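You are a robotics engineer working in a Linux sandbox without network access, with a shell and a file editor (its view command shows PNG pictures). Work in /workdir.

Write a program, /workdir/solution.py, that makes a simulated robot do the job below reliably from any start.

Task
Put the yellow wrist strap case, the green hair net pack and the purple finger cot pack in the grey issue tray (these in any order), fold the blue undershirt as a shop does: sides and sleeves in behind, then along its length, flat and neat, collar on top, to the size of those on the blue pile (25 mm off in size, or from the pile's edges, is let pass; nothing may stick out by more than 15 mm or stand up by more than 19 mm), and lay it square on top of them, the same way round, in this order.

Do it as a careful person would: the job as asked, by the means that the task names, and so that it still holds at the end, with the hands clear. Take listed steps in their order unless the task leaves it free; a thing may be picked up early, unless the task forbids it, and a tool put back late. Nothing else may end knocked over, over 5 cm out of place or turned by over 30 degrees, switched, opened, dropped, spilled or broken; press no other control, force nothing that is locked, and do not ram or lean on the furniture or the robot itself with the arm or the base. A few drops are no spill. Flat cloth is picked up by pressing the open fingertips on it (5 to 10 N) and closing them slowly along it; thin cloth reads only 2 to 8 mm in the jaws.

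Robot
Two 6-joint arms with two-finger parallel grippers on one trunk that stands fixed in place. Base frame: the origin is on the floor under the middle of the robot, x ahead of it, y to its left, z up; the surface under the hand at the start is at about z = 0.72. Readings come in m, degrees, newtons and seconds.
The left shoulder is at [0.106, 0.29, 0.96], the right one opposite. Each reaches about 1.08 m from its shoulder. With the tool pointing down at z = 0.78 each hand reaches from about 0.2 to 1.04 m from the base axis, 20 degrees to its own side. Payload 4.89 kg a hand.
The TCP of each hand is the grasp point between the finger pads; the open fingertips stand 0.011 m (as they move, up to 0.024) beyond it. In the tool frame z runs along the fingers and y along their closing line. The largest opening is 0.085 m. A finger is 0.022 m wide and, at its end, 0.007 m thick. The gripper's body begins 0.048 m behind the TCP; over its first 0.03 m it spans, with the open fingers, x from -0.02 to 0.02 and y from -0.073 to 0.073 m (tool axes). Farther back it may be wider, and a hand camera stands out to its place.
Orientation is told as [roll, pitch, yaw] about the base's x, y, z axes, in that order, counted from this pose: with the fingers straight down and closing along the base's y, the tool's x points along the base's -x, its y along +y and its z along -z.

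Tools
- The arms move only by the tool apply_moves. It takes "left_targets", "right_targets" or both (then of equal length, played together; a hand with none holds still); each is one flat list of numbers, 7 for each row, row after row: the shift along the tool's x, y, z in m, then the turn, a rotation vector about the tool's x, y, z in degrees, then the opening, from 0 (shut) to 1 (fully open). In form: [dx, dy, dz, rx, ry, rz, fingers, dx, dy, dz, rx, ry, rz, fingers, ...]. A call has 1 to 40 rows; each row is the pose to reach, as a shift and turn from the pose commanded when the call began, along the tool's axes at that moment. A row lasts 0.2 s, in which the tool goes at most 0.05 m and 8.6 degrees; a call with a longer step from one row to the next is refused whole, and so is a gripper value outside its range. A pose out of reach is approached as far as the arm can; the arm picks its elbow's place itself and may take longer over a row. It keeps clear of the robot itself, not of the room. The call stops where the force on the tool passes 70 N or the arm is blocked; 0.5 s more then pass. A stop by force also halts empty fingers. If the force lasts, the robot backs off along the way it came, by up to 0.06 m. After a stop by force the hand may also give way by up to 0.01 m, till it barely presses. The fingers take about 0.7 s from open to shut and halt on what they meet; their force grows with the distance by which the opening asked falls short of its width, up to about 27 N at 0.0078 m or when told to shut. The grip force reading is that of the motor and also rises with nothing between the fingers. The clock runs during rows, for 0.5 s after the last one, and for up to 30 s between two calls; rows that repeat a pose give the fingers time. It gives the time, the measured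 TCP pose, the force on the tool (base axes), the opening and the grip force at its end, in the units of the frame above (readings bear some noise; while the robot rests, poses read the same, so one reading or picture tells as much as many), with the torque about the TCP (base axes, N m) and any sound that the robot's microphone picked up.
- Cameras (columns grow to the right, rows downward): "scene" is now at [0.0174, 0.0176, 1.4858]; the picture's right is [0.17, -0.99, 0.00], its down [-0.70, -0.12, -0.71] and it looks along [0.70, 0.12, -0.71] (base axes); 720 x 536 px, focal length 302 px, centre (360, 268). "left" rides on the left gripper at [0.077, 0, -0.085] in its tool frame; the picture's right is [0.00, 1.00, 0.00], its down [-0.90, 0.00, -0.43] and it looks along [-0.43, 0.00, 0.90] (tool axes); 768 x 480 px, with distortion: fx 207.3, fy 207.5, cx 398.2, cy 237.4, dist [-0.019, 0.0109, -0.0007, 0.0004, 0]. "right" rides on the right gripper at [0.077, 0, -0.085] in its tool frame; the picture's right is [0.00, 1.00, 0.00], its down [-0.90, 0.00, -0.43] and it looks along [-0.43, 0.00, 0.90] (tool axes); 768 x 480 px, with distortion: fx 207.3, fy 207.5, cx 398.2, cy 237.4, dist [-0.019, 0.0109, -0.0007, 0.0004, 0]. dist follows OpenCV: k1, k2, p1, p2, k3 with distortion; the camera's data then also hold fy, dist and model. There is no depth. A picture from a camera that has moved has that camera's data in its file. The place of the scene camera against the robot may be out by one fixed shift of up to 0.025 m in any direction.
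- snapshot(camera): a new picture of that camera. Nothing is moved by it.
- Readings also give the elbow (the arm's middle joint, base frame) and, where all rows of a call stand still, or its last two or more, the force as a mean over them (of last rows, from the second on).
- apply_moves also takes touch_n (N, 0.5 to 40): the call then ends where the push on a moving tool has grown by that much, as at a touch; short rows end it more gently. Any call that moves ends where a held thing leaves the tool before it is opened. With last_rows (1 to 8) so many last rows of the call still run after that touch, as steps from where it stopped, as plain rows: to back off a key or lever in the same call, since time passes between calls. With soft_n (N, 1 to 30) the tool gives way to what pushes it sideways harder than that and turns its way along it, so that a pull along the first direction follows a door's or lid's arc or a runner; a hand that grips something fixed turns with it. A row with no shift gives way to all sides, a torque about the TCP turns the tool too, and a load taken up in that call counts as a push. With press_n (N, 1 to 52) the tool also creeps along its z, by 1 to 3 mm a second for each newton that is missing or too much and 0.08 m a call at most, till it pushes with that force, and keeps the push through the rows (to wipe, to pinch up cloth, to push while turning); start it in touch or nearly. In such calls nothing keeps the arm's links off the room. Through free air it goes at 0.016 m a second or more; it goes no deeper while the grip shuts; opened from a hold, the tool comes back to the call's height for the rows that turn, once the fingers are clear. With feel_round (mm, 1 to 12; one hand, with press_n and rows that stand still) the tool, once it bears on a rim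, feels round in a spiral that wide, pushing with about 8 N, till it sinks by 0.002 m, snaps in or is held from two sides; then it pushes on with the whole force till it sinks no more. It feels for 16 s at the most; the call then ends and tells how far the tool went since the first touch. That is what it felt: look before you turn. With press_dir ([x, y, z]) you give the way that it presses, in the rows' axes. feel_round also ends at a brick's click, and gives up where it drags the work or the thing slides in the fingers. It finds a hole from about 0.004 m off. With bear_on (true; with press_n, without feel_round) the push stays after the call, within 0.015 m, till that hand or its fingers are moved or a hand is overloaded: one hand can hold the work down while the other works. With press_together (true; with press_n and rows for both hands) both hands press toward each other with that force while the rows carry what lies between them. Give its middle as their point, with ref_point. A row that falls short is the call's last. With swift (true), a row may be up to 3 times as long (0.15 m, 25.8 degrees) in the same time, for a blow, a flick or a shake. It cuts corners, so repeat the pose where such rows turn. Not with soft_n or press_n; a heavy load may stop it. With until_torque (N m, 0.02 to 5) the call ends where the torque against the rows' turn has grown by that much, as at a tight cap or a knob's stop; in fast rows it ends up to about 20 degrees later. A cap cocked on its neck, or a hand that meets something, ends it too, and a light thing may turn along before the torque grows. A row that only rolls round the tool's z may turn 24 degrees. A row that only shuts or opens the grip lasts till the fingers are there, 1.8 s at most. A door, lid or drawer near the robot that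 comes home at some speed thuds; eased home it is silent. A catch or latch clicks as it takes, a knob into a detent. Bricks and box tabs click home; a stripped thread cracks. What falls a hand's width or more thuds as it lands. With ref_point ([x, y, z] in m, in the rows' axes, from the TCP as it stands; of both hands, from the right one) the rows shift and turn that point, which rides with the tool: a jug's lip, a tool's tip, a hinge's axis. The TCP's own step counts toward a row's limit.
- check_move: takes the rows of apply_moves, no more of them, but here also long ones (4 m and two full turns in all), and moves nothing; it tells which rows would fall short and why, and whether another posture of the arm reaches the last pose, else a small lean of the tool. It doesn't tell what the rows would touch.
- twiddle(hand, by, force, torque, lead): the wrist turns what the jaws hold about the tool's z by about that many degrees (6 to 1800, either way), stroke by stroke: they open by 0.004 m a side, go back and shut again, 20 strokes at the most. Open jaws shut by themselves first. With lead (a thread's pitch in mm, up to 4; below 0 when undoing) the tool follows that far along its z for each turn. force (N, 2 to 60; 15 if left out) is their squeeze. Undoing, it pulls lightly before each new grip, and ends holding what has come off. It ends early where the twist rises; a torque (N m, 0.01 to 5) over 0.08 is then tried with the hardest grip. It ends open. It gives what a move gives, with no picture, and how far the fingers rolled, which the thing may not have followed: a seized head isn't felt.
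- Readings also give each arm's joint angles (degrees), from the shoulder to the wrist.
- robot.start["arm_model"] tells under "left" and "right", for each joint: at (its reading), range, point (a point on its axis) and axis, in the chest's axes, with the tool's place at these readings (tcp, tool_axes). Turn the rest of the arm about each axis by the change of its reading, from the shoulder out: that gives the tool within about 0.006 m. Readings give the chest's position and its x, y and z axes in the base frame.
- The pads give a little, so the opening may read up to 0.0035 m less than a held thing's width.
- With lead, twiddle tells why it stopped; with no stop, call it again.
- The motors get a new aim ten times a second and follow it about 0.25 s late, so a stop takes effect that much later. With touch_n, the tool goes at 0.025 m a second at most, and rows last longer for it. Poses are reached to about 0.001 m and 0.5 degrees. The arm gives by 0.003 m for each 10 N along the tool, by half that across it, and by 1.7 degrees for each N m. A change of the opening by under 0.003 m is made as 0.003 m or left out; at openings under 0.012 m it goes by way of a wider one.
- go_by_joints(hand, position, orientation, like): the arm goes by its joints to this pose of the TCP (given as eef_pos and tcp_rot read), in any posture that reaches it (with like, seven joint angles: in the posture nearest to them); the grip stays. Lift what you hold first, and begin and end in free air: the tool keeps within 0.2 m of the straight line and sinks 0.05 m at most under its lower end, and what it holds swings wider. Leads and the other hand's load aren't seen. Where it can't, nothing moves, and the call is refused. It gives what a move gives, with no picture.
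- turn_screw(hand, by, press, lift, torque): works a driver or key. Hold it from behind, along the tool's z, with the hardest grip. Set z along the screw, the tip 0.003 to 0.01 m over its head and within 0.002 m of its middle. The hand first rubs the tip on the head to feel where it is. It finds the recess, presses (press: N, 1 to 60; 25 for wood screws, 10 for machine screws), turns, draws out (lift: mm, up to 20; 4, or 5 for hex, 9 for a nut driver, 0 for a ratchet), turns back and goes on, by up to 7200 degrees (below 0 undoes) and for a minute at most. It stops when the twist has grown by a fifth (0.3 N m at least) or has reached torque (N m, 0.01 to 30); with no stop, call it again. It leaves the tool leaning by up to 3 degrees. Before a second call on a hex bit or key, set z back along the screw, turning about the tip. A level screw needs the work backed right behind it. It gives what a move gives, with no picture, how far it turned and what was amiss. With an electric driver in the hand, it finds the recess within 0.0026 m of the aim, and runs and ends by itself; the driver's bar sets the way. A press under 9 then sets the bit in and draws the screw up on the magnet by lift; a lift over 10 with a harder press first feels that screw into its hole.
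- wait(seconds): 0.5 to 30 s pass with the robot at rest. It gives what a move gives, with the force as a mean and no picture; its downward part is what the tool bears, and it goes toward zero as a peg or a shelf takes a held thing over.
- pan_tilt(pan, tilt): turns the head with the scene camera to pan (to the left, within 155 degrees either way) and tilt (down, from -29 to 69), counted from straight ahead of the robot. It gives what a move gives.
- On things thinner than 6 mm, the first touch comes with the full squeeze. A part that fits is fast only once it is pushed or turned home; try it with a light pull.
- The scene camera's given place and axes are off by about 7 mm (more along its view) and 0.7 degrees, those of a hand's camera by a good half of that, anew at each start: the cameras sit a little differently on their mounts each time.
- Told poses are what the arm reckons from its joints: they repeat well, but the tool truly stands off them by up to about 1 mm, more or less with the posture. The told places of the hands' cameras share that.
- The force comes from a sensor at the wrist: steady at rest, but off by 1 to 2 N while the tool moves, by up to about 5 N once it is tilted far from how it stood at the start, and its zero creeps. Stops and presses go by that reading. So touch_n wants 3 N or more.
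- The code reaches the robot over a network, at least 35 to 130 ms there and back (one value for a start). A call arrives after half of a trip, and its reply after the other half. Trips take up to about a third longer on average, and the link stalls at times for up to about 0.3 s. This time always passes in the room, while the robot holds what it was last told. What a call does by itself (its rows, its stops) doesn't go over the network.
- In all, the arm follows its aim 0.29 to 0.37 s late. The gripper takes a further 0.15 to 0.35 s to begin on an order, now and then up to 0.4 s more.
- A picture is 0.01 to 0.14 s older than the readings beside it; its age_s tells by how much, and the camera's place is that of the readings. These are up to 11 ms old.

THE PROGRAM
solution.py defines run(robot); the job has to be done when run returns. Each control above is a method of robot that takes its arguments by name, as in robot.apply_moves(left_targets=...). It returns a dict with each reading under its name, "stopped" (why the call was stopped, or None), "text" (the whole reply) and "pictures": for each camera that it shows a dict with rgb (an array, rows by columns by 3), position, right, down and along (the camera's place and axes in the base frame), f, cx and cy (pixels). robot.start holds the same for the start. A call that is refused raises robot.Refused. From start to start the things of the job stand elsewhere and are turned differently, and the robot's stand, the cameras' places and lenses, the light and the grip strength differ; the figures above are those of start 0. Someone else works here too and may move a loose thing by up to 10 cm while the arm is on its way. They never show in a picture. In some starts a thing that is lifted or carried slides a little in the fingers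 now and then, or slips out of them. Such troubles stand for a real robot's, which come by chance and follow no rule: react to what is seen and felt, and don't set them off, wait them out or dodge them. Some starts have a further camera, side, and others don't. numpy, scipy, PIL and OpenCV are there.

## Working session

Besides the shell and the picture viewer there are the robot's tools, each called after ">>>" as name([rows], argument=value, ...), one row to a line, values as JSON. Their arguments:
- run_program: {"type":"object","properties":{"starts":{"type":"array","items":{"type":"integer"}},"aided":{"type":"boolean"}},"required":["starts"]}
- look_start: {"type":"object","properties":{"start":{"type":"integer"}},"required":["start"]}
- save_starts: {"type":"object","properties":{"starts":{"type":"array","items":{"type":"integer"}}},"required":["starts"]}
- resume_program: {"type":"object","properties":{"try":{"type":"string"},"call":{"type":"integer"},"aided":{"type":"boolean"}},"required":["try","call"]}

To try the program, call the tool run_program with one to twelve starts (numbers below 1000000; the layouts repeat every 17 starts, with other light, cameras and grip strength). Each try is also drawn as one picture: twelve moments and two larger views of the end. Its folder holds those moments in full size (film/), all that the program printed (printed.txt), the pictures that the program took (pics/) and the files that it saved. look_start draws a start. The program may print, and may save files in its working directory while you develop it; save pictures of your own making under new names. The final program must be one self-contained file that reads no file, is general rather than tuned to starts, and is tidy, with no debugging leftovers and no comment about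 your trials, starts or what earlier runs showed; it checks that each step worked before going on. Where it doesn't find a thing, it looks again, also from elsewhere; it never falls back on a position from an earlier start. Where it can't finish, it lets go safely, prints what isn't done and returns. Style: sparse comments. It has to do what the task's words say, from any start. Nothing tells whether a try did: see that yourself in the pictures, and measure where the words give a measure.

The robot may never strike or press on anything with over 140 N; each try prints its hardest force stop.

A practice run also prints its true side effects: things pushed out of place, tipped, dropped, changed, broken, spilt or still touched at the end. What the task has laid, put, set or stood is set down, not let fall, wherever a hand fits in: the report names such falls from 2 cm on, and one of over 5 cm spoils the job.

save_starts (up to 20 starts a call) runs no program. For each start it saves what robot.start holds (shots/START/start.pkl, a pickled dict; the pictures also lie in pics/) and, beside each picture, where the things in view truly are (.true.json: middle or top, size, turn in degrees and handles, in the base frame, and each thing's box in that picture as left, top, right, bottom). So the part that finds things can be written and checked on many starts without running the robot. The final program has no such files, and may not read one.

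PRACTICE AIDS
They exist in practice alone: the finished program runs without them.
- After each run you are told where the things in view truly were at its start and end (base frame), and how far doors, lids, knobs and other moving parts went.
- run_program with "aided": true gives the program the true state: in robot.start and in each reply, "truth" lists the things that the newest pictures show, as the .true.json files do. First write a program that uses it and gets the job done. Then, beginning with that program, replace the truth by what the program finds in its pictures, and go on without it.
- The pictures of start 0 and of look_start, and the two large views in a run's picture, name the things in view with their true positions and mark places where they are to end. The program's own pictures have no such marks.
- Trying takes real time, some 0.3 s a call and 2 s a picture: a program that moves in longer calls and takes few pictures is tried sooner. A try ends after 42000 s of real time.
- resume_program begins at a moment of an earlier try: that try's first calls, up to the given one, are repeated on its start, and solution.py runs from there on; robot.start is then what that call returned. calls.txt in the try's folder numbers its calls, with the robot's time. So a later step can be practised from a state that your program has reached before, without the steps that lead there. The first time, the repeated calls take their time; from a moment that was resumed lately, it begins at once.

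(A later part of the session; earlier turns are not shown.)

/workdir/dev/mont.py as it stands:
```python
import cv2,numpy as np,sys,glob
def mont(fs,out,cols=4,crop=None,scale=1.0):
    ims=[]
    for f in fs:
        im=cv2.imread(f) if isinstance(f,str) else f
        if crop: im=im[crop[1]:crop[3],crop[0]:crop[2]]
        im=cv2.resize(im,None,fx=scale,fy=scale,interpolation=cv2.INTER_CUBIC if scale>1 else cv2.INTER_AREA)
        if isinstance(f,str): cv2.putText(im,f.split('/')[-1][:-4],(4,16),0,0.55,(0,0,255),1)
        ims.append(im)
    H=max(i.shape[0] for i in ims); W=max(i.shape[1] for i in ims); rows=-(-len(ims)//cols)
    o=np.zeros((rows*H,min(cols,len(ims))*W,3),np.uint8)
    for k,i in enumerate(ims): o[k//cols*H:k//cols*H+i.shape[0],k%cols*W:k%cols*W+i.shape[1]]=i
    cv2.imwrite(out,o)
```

>>> resume_program(try="005_start4", call=26, aided=true)

```text
start 4: the program ran to its end; ended at 112 s after 15 calls; force stops 0; side effects: none; picture: runs/006_start4/film.png
truly, at the start (base frame, m): yellow wrist strap case middle [0.678, 0.432, 0.733], turned -84.0 degrees; tray top [0.888, 0.401, 0.724], turned -123.0 degrees; green hair net pack middle [0.568, 0.374, 0.735], turned -91.0 degrees; purple finger cot pack middle [0.488, 0.367, 0.735], turned 80.0 degrees; blue undershirt middle [0.69, -0.026, 0.759], its own corners (two of the hem, then the upper outer ends) [[0.561, 0.005, 0.722], [0.642, -0.012, 0.722], [0.684, -0.096, 0.721], [0.598, 0.086, 0.721]], the middle of its top edge [0.811, -0.023, 0.722], 14% lying open
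truly, at the end (base frame, m): yellow wrist strap case middle [0.678, 0.432, 0.733], turned -84.0 degrees; tray top [0.888, 0.401, 0.724], turned -123.0 degrees; green hair net pack middle [0.568, 0.374, 0.735], turned -91.0 degrees; purple finger cot pack middle [0.488, 0.367, 0.735], turned 80.0 degrees; blue undershirt middle [0.674, 0.009, 0.732], its own corners (two of the hem, then the upper outer ends) [[0.995, -0.029, 0.73], [0.913, 0.083, 0.748], [0.608, 0.102, 0.728], [0.61, -0.141, 0.721]], the middle of its top edge [0.506, 0.016, 0.742], 46% lying open; folded blue undershirt middle [0.786, -0.487, 0.769], turned -92.0 degrees; folded blue undershirt middle [0.803, -0.488, 0.749], turned -91.0 degrees; folded blue undershirt middle [0.797, -0.486, 0.729], turned -93.0 degrees
0.721]], 'lies_open': 0.73, 'neck': [0.508, 0.02, 0.748]}
#5 [102s t=None] snap right {'corners': [[0.555, -0.267, 0.722], [1.023, -0.201, 0.723], [0.977, 0.247, 0.728], [0.451, 0.139, 0.728]], 'top_z': 0.769, 'own_corners': [[1.021, -0.188, 0.723], [0.97, 0.234, 0.722], [0.608, 0.157, 0.746], [0.549, -0.197, 0.721]], 'lies_open': 0.73, 'neck': [0.508, 0.02, 0.748]}
#6 [111s t=78.4] 8 swift=True |l [0.641, 0.2132, 0.7467] F[-0.3, -0.5, 4.3] w0.0405 g0.3 |r [0.6391, -0.2105, 0.7452] F[-0.6, -0.2, 1.9] w0.0405 g0.1 
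#7 [214s t=85.5] 4 |l [0.641, 0.2128, 0.7485] F[-0.1, -0.2, 4.9] w0.0032 g25.6 |r [0.639, -0.2109, 0.7467] F[-0.3, 0.6, 1.8] w0.0028 g13.2 
#8 [269s t=93.5] 26 swift=True |l [0.5006, 0.3621, 1.0512] F[0.1, -0.4, -0.3] w0.0405 g0.1 |r [0.4995, -0.3595, 1.0498] F[-0.4, -0.2, -0.9] w0.0396 g0.0 
#9 [269s t=None] snap scene {'corners': [[0.997, -0.202, 0.734], [0.919, 0.245, 0.728], [0.46, 0.15, 0.742], [0.457, -0.137, 0.723]], 'top_z': 0.765, 'own_corners': [[0.997, -0.197, 0.722], [0.914, 0.235, 0.722], [0.608, 0.102, 0.728], [0.61, -0.14, 0.721]], 'lies_open': 0.54, 'neck': [0.506, 0.016, 0.742]}
#10 [270s t=None] snap right {'corners': [[0.997, -0.202, 0.734], [0.919, 0.245, 0.728], [0.46, 0.15, 0.742], [0.457, -0.137, 0.723]], 'top_z': 0.765, 'own_corners': [[0.997, -0.197, 0.722], [0.914, 0.235, 0.722], [0.608, 0.102, 0.728], [0.61, -0.14, 0.721]], 'lies_open': 0.54, 'neck': [0.506, 0.016, 0.742]}
#11 [276s t=96.4] 10 swift=True |l [0.8902, 0.2388, 0.7476] F[0.6, -0.4, 2.5] w0.0405 g0.2 |r [0.9712, -0.1968, 0.7471] F[-0.1, -0.3, 4.6] w0.04 g0.3 
#12 [345s t=103.9] 4 |l [0.8903, 0.2383, 0.749] F[-0.2, -0.7, 1.9] w0.0032 g26.1 |r [0.9709, -0.1962, 0.7479] F[0.2, 0.8, 3.7] w0.0028 g6.4 
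#13 [396s t=111.3] 27 swift=True |l [0.4996, 0.3624, 1.0512] F[0.1, -0.9, -0.5] w0.0405 g0.0 |r [0.4991, -0.3595, 1.0503] F[-0.5, 0.3, -0.8] w0.0405 g0.1 
#14 [397s t=None] snap scene {'corners': [[0.457, -0.137, 0.723], [1.012, -0.101, 0.724], [0.986, 0.128, 0.727], [0.46, 0.15, 0.742]], 'top_z': 0.765, 'own_corners': [[0.995, -0.029, 0.73], [0.913, 0.083, 0.748], [0.608, 0.102, 0.728], [0.61, -0.141, 0.721]], 'lies_open': 0.46, 'neck': [0.506, 0.016, 0.742]}
#15 [397s t=None] snap right {'corners': [[0.457, -0.137, 0.723], [1.012, -0.101, 0.724], [0.986, 0.128, 0.727], [0.46, 0.15, 0.742]], 'top_z': 0.765, 'own_corners': [[0.995, -0.029, 0.73], [0.913, 0.083, 0.748], [0.608, 0.102, 0.728], [0.61, -0.141, 0.721]], 'lies_open': 0.46, 'neck': [0.506, 0.016, 0.742]}
```

```bash
cd /workdir; grep -v snap runs/006*/printed.txt | cut -c1-200; cd dev;  python3 -c "
from mont import *
from cam import *
d='../runs/006_start4/pics/'
s=[cv2.resize(cv2.imread(f)[240:480,190:530],None,fx=1.5,fy=1.5) for f in sorted(glob.glob(d+'*scene.png'))[1:]]
r=[cv2.resize(cv2.imread(f)[60:360,170:595][::-1,::-1],None,fx=1.2,fy=1.2) for f in sorted(glob.glob(d+'*right.png'))]
mont(s+[r[0]*0]+r,'../v/a.png',4)
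"
```

```text
wall 09:24:04
#1 [64s t=71.6] 28 |l [0.4705, 0.1775, 0.76] F[0.6, -2.1, -0.6] w0.0032 g20.6 |r [0.4689, -0.1767, 0.7601] F[-0.6, 2.0, 0.1] w0.0024 g15.7 
#3 [100s t=76.0] 10 swift=True |l [0.4995, 0.362, 1.0506] F[0.3, -0.6, -0.3] w0.04 g0.1 |r [0.4988, -0.3606, 1.0502] F[-1.0, 0.4, -0.5] w0.0405 g0.0 
#6 [111s t=78.4] 8 swift=True |l [0.641, 0.2132, 0.7467] F[-0.3, -0.5, 4.3] w0.0405 g0.3 |r [0.6391, -0.2105, 0.7452] F[-0.6, -0.2, 1.9] w0.0405 g0.1 
#7 [214s t=85.5] 4 |l [0.641, 0.2128, 0.7485] F[-0.1, -0.2, 4.9] w0.0032 g25.6 |r [0.639, -0.2109, 0.7467] F[-0.3, 0.6, 1.8] w0.0028 g13.2 
#8 [269s t=93.5] 26 swift=True |l [0.5006, 0.3621, 1.0512] F[0.1, -0.4, -0.3] w0.0405 g0.1 |r [0.4995, -0.3595, 1.0498] F[-0.4, -0.2, -0.9] w0.0396 g0.0 
#11 [276s t=96.4] 10 swift=True |l [0.8902, 0.2388, 0.7476] F[0.6, -0.4, 2.5] w0.0405 g0.2 |r [0.9712, -0.1968, 0.7471] F[-0.1, -0.3, 4.6] w0.04 g0.3 
#12 [345s t=103.9] 4 |l [0.8903, 0.2383, 0.749] F[-0.2, -0.7, 1.9] w0.0032 g26.1 |r [0.9709, -0.1962, 0.7479] F[0.2, 0.8, 3.7] w0.0028 g6.4 
#13 [396s t=111.3] 27 swift=True |l [0.4996, 0.3624, 1.0512] F[0.1, -0.9, -0.5] w0.0405 g0.0 |r [0.4991, -0.3595, 1.0503] F[-0.5, 0.3, -0.8] w0.0405 g0.1 
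```

View /workdir/v/a.png

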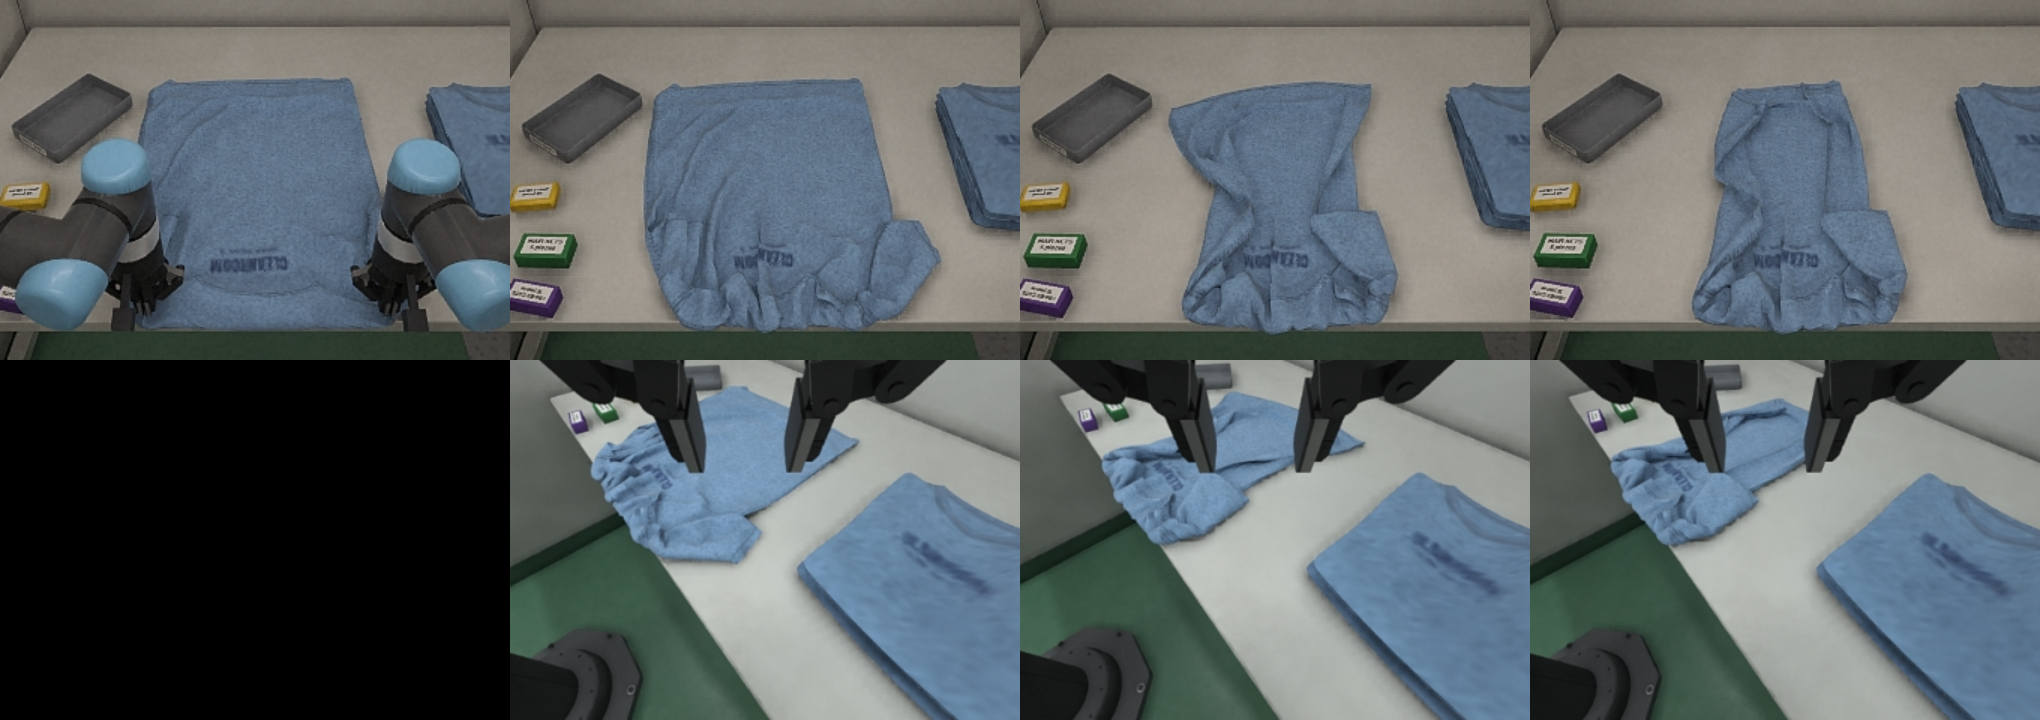

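```bash
cd /workdir && ls -la . parts dev runs && cat parts/a_core.py
```

```text
.:
total 52
drwxr-xr-x  9 agent agent  4096 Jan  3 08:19 .
drwxr-xr-x 22 root  root   4096 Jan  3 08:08 ..
drwxr-xr-x  2 agent agent  4096 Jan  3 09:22 dev
drwxr-xr-x  2 agent agent  4096 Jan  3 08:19 parts
drwxr-xr-x  2 agent agent  4096 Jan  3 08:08 pics
drwxr-xr-x 10 agent agent  4096 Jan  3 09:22 runs
drwxr-xr-x 19 agent agent  4096 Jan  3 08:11 shots
-rw-r--r--  1 agent agent 12973 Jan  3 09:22 solution.py
drwxr-xr-x  3 agent agent  4096 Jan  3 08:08 start0
drwxr-xr-x  2 agent agent  4096 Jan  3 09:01 v

dev:
total 84
drwxr-xr-x 2 agent agent  4096 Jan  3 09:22 .
drwxr-xr-x 9 agent agent  4096 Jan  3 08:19 ..
-rw-r--r-- 1 agent agent  2274 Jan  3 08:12 base0.py
-rw-r--r-- 1 agent agent  1539 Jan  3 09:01 cam.py
-rw-r--r-- 1 agent agent 14421 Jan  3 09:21 cloth.py
-rw-r--r-- 1 agent agent  1798 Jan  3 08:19 e1.py
-rw-r--r-- 1 agent agent  1792 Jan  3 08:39 e2.py
-rw-r--r-- 1 agent agent   922 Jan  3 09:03 e3.py
-rw-r--r-- 1 agent agent  1292 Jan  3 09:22 e4.py
-rw-r--r-- 1 agent agent  2701 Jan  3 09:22 e_common.py
-rw-r--r-- 1 agent agent  9467 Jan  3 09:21 jit.py
-rw-r--r-- 1 agent agent   271 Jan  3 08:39 load.py
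-rw-r--r-- 1 agent agent   520 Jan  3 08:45 load1.txt
-rw-r--r-- 1 agent agent   520 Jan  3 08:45 load2.txt
-rw-r--r-- 1 agent agent   709 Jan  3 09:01 mont.py
-rw-r--r-- 1 agent agent  1340 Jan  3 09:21 t1.py

parts:
total 20
drwxr-xr-x 2 agent agent 4096 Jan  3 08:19 .
drwxr-xr-x 9 agent agent 4096 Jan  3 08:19 ..
-rw-r--r-- 1 agent agent 7417 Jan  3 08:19 a_core.py
-rw-r--r-- 1 agent agent 1563 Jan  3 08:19 dbg.py

runs:
total 40
drwxr-xr-x 10 agent agent 4096 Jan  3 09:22 .
drwxr-xr-x  9 agent agent 4096 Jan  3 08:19 ..
drwxr-xr-x  4 agent agent 4096 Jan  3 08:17 002_start0
drwxr-xr-x  4 agent agent 4096 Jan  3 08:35 003_start10
drwxr-xr-x  4 agent agent 4096 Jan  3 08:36 003_start11
drwxr-xr-x  4 agent agent 4096 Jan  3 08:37 003_start4
drwxr-xr-x  4 agent agent 4096 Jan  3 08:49 004_start10
drwxr-xr-x  4 agent agent 4096 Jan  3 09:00 004_start4
drwxr-xr-x  4 agent agent 4096 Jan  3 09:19 005_start4
drwxr-xr-x  4 agent agent 4096 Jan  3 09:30 006_start4
import math

import cv2
import numpy as np
from scipy import ndimage, optimize
from scipy.spatial import cKDTree
from scipy.spatial.transform import Rotation

HANDS = ("left", "right")
SIDE = {"left": 1, "right": -1}
OTHER = {"left": "right", "right": "left"}
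UP = np.array([0.0, 0.0, 1.0])
TOOL_DOWN = np.diag([-1.0, 1.0, -1.0])
JAW = 0.085
UPPER_ARM, FOREARM, WRIST_OFFSET, WRIST_LINK, TOOL_LINK = 0.425, 0.392, 0.134, 0.1, 0.242


class Trouble(Exception):
    pass


# ---------------------------------------------------------------- geometry

def norm(v):
    return float(np.linalg.norm(v))


def unit(v):
    return np.asarray(v, float) / max(norm(v), 1e-9)


def heading(v):
    return math.degrees(math.atan2(v[1], v[0]))


def direction(degrees):
    return np.array([math.cos(math.radians(degrees)), math.sin(math.radians(degrees))])


def across(v):
    return np.array([-v[1], v[0]])


def wrap(angle, period=360.0):
    return (angle + period / 2) % period - period / 2


def at(xy, z):
    return np.array([xy[0], xy[1], z], float)


def turn(axis, degrees):
    return Rotation.from_rotvec(unit(axis) * degrees, degrees=True).as_matrix()


def tool(yaw=0.0, lean=0.0):
    """Fingers down, then tipped by `lean` toward the heading `yaw`; the jaws close across it."""
    return turn(UP, yaw) @ turn([0, 1, 0], -lean) @ TOOL_DOWN


def tip_drop(axes, width):
    """How far the lowest point of the fingers lies under the TCP."""
    reach = 0.0245 - 0.057 + math.sqrt(0.057 ** 2 - (width / 2 - 0.005) ** 2)
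    return reach * -axes[2, 2] + 0.011 * abs(axes[2, 0]) + width / 2 * abs(axes[2, 1])


# ---------------------------------------------------------------- arms

class Pose:
    def __init__(self, p, axes, width):
        self.p, self.axes, self.width = np.array(p, float), axes, width

    def but(self, p=None, axes=None, width=None, by=0.0):
        return Pose(np.add(self.p if p is None else p, by),
                    self.axes if axes is None else axes,
                    self.width if width is None else width)

    def turn_to(self, other):
        return Rotation.from_matrix(self.axes.T @ other.axes).as_rotvec(degrees=True)

    def toward(self, other, f):
        spin = Rotation.from_rotvec(self.turn_to(other) * f, degrees=True).as_matrix()
        return Pose(self.p + (other.p - self.p) * f, self.axes @ spin,
                    self.width + (other.width - self.width) * f)


class Arms:
    """Queues rows for both hands and keeps track of the commanded poses."""

    def __init__(self, robot):
        self.robot = robot
        self.reading = robot.start
        chest = np.array(robot.start["chest position"])
        self.base = {h: chest + [0.06, 0.42 * SIDE[h], 0.0] for h in HANDS}
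        self.sent = {h: self.measured(h) for h in HANDS}
        self.queue = {h: [] for h in HANDS}

    def measured(self, hand):
        axes = Rotation.from_euler("xyz", self.reading[hand + "_tcp_rot"], degrees=True).as_matrix()
        return Pose(self.reading[hand + "_eef_pos"], axes @ TOOL_DOWN, min(self.width(hand), JAW))

    def width(self, hand):
        return self.reading[hand + "_gripper_width"]

    def force(self, hand):
        return np.array(self.reading[hand + "_wrist_force"])

    def pose(self, hand):
        return self.queue[hand][-1] if self.queue[hand] else self.sent[hand]

    def bearing(self, hand, xy):
        """Heading of the arm's plane when the hand stands over xy."""
        v = np.asarray(xy)[:2] - self.base[hand][:2]
        return heading(v) + SIDE[hand] * math.degrees(math.asin(min(1.0, WRIST_OFFSET / norm(v))))

    def links(self, hand, p, axes):
        """The arm's joints from the shoulder to the TCP, or None if the pose is out of reach."""
        base, side, z = self.base[hand], SIDE[hand], axes[:, 2]
        wrist = p - TOOL_LINK * z
        if norm((wrist - base)[:2]) < 0.2:
            return None
        out = at(direction(self.bearing(hand, wrist)), 0)
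        pitch = at(across(out), 0)
        if abs(z @ pitch) > 0.94:
            return None
        link = unit(np.cross(z, pitch))
        knuckle = wrist - WRIST_LINK * link
        r, h = (knuckle - base) @ out, knuckle[2] - base[2]
        cos = (r * r + h * h - UPPER_ARM ** 2 - FOREARM ** 2) / (2 * UPPER_ARM * FOREARM)
        if not -0.88 < cos < 0.975:
            return None
        bend = math.acos(cos)
        lift = math.atan2(r, h) - math.atan2(FOREARM * math.sin(bend), UPPER_ARM + FOREARM * cos)
        nod = math.degrees(lift + bend + math.atan2(link[2], link @ out))
        roll = math.degrees(math.atan2(axes[:, 1] @ link, -axes[:, 0] @ link))
        if not (-1.6 < lift < 1.9 and -60 < nod < 268 and abs(roll) < 170):
            return None
        elbow = base + UPPER_ARM * (out * math.sin(lift) + UP * math.cos(lift))
        inward = -side * WRIST_OFFSET * pitch
        return np.array([base, base + inward, elbow + inward, elbow, knuckle - inward, knuckle, wrist, p])

    def reaches(self, hand, p, axes):
        return self.links(hand, p, axes) is not None

    def go(self, goals, speed=0.5, rows=1):
        """Queues straight moves that begin and end together."""
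        if len(goals) > 1:
            self.level()
        for hand, goal in goals.items():
            start = self.pose(hand)
            rows = max(rows, math.ceil(norm(goal.p - start.p) / (0.2 * speed)),
                       math.ceil(norm(start.turn_to(goal)) / (8.4 if speed < 0.25 else 20)))
        for hand, goal in goals.items():
            start = self.pose(hand)
            self.queue[hand] += [start.toward(goal, (i + 1) / rows) for i in range(rows)]

    def move(self, hand, p=None, axes=None, width=None, by=0.0, speed=0.5, rows=1):
        self.go({hand: self.pose(hand).but(p, axes, width, by)}, speed, rows)

    def level(self, extra=0):
        count = max(map(len, self.queue.values())) + extra
        for hand in HANDS:
            self.queue[hand] += [self.pose(hand)] * (count - len(self.queue[hand]))

    def play(self, **options):
        """Runs the queued rows; gives the reason if they were stopped."""
        hands = [h for h in HANDS if self.queue[h]]
        self.level()
        queue, self.queue = self.queue, {h: [] for h in HANDS}
        for first in range(0, len(queue["left"]), 40):
            call, swift = dict(options), False
            for hand in hands:
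                start, poses = self.sent[hand], queue[hand][first:first + 40]
                call[hand + "_targets"] = [
                    float(x) for q in poses
                    for x in (*(start.axes.T @ (q.p - start.p)), *start.turn_to(q), np.clip(q.width / JAW, 0, 1))]
                swift |= any(norm(b.p - a.p) > 0.0495 or norm(a.turn_to(b)) > 8.5
                             for a, b in zip([start] + poses, poses))
            if swift:
                call["swift"] = True
            self.reading = self.robot.apply_moves(**call)
            stopped = self.reading["stopped"]
            for hand in hands:
                aim, real = queue[hand][first:first + 40][-1], self.measured(hand)
                if norm(aim.turn_to(real)) > 4:
                    aim = real.but(width=aim.width)
                elif stopped or "press_n" in options or norm(aim.p - real.p) > 0.02:
                    aim = aim.but(real.p)
                self.sent[hand] = aim
            if stopped:
                return stopped
        return None
```

```bash
cd /workdir && cat parts/dbg.py dev/e_common.py dev/e2.py dev/e3.py dev/e4.py
```

```text
import time as _time, pickle as _pickle
class Spy:
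    def __init__(s, robot):
        s.r = robot; s.start = robot.start; s.t0 = _time.time(); s.n = 0; s.shirt = None; s.things = {}
        s.note(robot.start); print('wall', _time.strftime('%H:%M:%S'))
    def note(s, r):
        for t in r.get('truth') or []:
            s.things[t['name']] = t
            if t['name'] == 'blue undershirt': s.shirt = t
    def __getattr__(s, name):
        def call(**kw):
            l = getattr(s.r, name)(**kw); s.n += 1; s.note(l)
            head = f"#{s.n} [{_time.time()-s.t0:.0f}s t={l.get('time_s')}]"
            if name == 'snapshot':
                t = [t for t in l.get('truth') or [] if t['name'] == 'blue undershirt']
                print(head, 'snap', kw['camera'], *[{k: x[k] for k in x if k not in ('name', 'box', 'centre')} for x in t])
            elif name == 'check_move': print(head, l['text'])
            else:
                hs = [h for h in ('left', 'right') if h + '_targets' in kw]
                print(head, name if name != 'apply_moves' else len(kw[hs[0] + '_targets']) // 7, *[f'{k}={v}' for k, v in kw.items() if 'targets' not in k],
                      *[f"|{h[0]} {np.round(l[h+'_eef_pos'],4).tolist()} F{l[h+'_wrist_force']} w{l[h+'_gripper_width']} g{l[h+'_finger_force']}" for h in hs], ('STOP ' + l['stopped'][:110]) if l['stopped'] else '')
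            return l
        return call
def resume_grips(arms):
    for h in HANDS:
        if arms.width(h) < 0.02 and arms.reading[h + '_finger_force'] > 2: arms.sent[h].width = 0.0

class Ex:
    def __init__(s,robot):
        s.r=Spy(robot); s.a=Arms(s.r); s.T=0.72; resume_grips(s.a)
    def look(s,c='scene'):
        s.r.snapshot(camera=c); return np.array(s.r.shirt['own_corners']+[s.r.shirt['neck']])
    def down(s,h,xy,yaw=None):
        a,T=s.a,s.T; b=a.bearing(h,xy)
        for lean in (0,10,20,30,40):
            ax=tool(b if yaw is None or lean else b+wrap(yaw-b,180),lean)
            if a.reaches(h,at(xy,T+0.02),ax) and a.reaches(h,at(xy,T+0.12),ax): return ax
        return ax
    def pinch(s,h,xy,w=0.035,yaw=None,h0=0.015,n=5):
        a,T=s.a,s.T; ax=s.down(h,xy,yaw); z=T+tip_drop(ax,w)
        a.move(h,at(xy,T+0.15),ax,w); a.move(h,at(xy,z+h0),speed=0.3); a.play()
        a.move(h,at(xy,z-0.004),speed=0.2)
        a.move(h,by=[0,0,0.001],width=0.012,rows=3); a.move(h,width=0); a.play(touch_n=n,last_rows=4)
    def high(s,h,xy,z): return Pose(at(xy,z),tool(s.a.bearing(h,xy),np.interp(z,[0.85,1.6],[10,85])),0)
    def trail(s,h,y0,top=1.5):
        a,T=s.a,s.T; sd=SIDE[h]
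        a.move(h,by=[0,0,0.1])
        a.go({h:s.high(h,[0.68,y0],top)}); a.move(h,rows=2); a.play()
        c=s.look(); L=top-c[:,2].min(); print('hang',L)
        a.go({h:s.high(h,[0.68,y0],T+L)})
        a.go({h:s.high(h,[0.68,y0+sd*0.3],T+L-0.25)},speed=0.3); a.play()
        return int(c[:,2].argmin())
    def park(s,h):
        a=s.a; a.move(h,width=0.06); a.move(h,rows=1); a.move(h,by=[0,SIDE[h]*0.08,0.05]); a.move(h,[0.5,0.4*SIDE[h],1.1],tool(0,25)); a.level()
    def stretch(s,x,z,w0,w1,lean=60):
        a=s.a
        a.go({h:Pose([x,-0.05+w0/2*SIDE[h],z],tool(0,lean),0) for h in HANDS}); a.play()
        a.go({h:Pose([x,-0.05+w1/2*SIDE[h],z],tool(0,lean),0) for h in HANDS},speed=0.2); a.play(touch_n=3)
    def pinch2(s,pts,w=0.035,dz=0.0015,rows=4):
        a,T=s.a,s.T; ax={h:(v[1] if isinstance(v[1],np.ndarray) else s.down(h,*v)) for h,v in pts.items()}
        P=lambda h,w,z=0: Pose(at(pts[h][0],T+dz+z+tip_drop(ax[h],w)),ax[h],w)
        a.go({h:P(h,w,0.07) for h in pts}); a.go({h:P(h,w,0.01) for h in pts},speed=0.2); a.go({h:P(h,w) for h in pts},rows=2); a.play()
        for k in range(rows): a.go({h:P(h,w*(1-(k+1)/rows)) for h in pts})
        a.play()
    def arc(s,h,to,height,n=6,z1=0.012,ax=None):
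        a=s.a; q=a.pose(h); end=Pose(at(to,0),q.axes if ax is None else ax,0); end.p[2]=s.T+tip_drop(end.axes,0)+z1
        for k in range(1,n+1):
            t=math.pi*k/n; a.go({h:q.toward(end,(1-math.cos(t))/2).but(by=[0,0,height*math.sin(t)])},speed=0.24)
    def view(s):
        a=s.a; a.go({h:Pose([0.5,0.36*SIDE[h],1.05],tool(-SIDE[h]*50,15),a.pose(h).width) for h in HANDS}); a.play(); c=s.look(); s.r.snapshot(camera='right'); return c

def run(robot):
    e=Ex(robot); a=e.a; T=e.T; robot=e.r
    c=np.array(robot.shirt['own_corners']+[robot.shirt['neck']]); m=np.array(robot.shirt['centre'])
    robot.pan_tilt(pan=0,tilt=35)
    a.move('left',[0.5,0.4,1.0])
    if m[0]>0.72:
        a.move('right',[0.5,-0.4,1.0]); a.level()
        e.pinch('left',c[3][:2],yaw=heading(c[3]-m))
        a.move('left',by=[0,0.12,0.15]); a.play(); c=e.look()
        e.pinch('right',c[2][:2],yaw=heading(c[2]-m))
    else:
        e.pinch('right',c[4][:2],0.04)
        i=e.trail('right',0.1); c=e.look()
        d=unit((a.pose('right').p-c[i])[:2])
        e.pinch('left',c[i][:2]+0.02*d,yaw=heading(d))
        e.park('right')
        j=e.trail('left',-0.15); c=e.look()
        j=2+int(c[2:4,1].argmin()); d=unit((a.pose('left').p-c[j])[:2])
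        e.pinch('right',c[j][:2]+0.015*d,yaw=heading(d))
        a.go({h:Pose([0.85,-0.05+0.2*SIDE[h],1.3],tool(0,45),0) for h in HANDS}); a.level(2); a.play(); e.look()
        a.go({h:Pose([0.85,-0.05+0.2*SIDE[h],1.2],tool(0,45),0) for h in HANDS})
        a.go({h:Pose([0.5,-0.05+0.2*SIDE[h],0.85],tool(0,0),0) for h in HANDS},speed=0.3)
        e.park('left'); a.play(); c=e.look()
        k=5-j; d=unit((np.array(robot.shirt['centre'])-c[k])[:2])
        e.pinch('left',c[k][:2]+0.015*d,yaw=heading(d))
    e.stretch(0.85,1.35,0.52,0.7); e.look()
    w=norm(a.pose('left').p-a.pose('right').p)-0.02
    a.go({h:Pose([1.02,-0.05+w/2*SIDE[h],1.25],tool(0,75),0) for h in HANDS})
    a.go({h:Pose([0.75,-0.05+w/2*SIDE[h],0.95],tool(0,40),0) for h in HANDS},speed=0.3)
    a.go({h:Pose([0.52,-0.05+w/2*SIDE[h],0.78],tool(0,10),0) for h in HANDS},speed=0.24); a.play(); e.look()
    e.park('left'); e.park('right'); a.move('right',[0.85,-0.05,1.05],tool(0,25)); a.play(); e.look(); e.look('right')

def run(robot):
    e=Ex(robot); a=e.a; T=e.T; robot=e.r
    a.move('right',[0.46,-0.25,0.77]); e.park('right'); a.play(); c=e.look()
    e.pinch2({'left':(np.array([0.845,-0.075]),20),'right':(np.array([0.575,-0.295]),90)})
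    a.go({h:a.pose(h).but(by=[0,0,0.15]) for h in HANDS})
    e.stretch(0.7,1.38,0.33,0.45,lean=45); e.look()
    w=norm(a.pose('left').p-a.pose('right').p)-0.015
    G=lambda x,z,l: {h:Pose([x,0.0+w/2*SIDE[h],z],tool(0,l),0) for h in HANDS}
    a.go(G(0.7,1.38,60)); a.level(2)
    a.go(G(0.97,1.35,75),speed=0.7)
    a.go(G(0.95,1.22,65),speed=0.7)
    a.go(G(0.65,0.92,30),speed=0.45)
    a.go(G(0.46,0.77,0),speed=0.24); a.play(); e.look()
    a.go({h:a.pose(h).but(width=0.05) for h in HANDS}); a.go({h:a.pose(h).but(by=[-0.05,0,0.08]) for h in HANDS})
    a.go({h:Pose([0.45,0.4*SIDE[h],1.15],tool(-SIDE[h]*30,5),0.085) for h in HANDS}); a.play(); e.look(); e.look('right'); e.look('left')

def run(robot):
    e=Ex(robot); a=e.a; T=e.T; robot=e.r
    w=norm(a.pose('left').p-a.pose('right').p)-0.012
    G=lambda x,z,l: {h:Pose([x,0.0+w/2*SIDE[h],z],tool(0,l),0) for h in HANDS}
    a.go(G(0.99,1.39,80),speed=0.24); a.level(3)
    a.go(G(0.99,1.35,78),speed=0.24)
    a.go(G(0.70,1.0,35),speed=0.24)
    a.go(G(0.47,0.76,0),speed=0.24); a.play(); e.look()
    for h in HANDS: e.arc(h,[0.47,0.1*SIDE[h]],0.03,4)
    a.go({h:a.pose(h).but(width=0.04) for h in HANDS}); a.go({h:a.pose(h).but(by=[0,0,0.08]) for h in HANDS})
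    c=e.view()
    S={h:c[2:4][(c[2:4,1]*SIDE[h]).argmax()] for h in HANDS}; H={h:c[:2][(c[:2,1]*SIDE[h]).argmax()] for h in HANDS}
    mid=(H['left'][1]+H['right'][1])/2
    e.pinch2({h:(np.array([0.64,SIDE[h]*0.21]),0) for h in HANDS},w=0.04,dz=0.002)
    for h in HANDS:
        e.arc(h,[0.64,0.05*SIDE[h]],0.06); a.move(h,width=0.04); a.move(h,by=[0,0,0.08]); a.move(h,by=[0.1,SIDE[h]*0.2,0.02]); a.level()
    c=e.view()
    H={h:c[:2][(c[:2,1]*SIDE[h]).argmax()] for h in HANDS}
    e.pinch2({h:(H[h][:2]+[-0.025,0],tool(0,32)) for h in HANDS},w=0.04,dz=0.0005)
    for h in HANDS:
        e.arc(h,[H[h][0]-0.025,mid+0.045*SIDE[h]],0.06); a.move(h,width=0.04); a.move(h,by=[-0.04,0,0.08]); a.move(h,by=[-0.1,SIDE[h]*0.2,0.02]); a.level()
    c=e.view()
```

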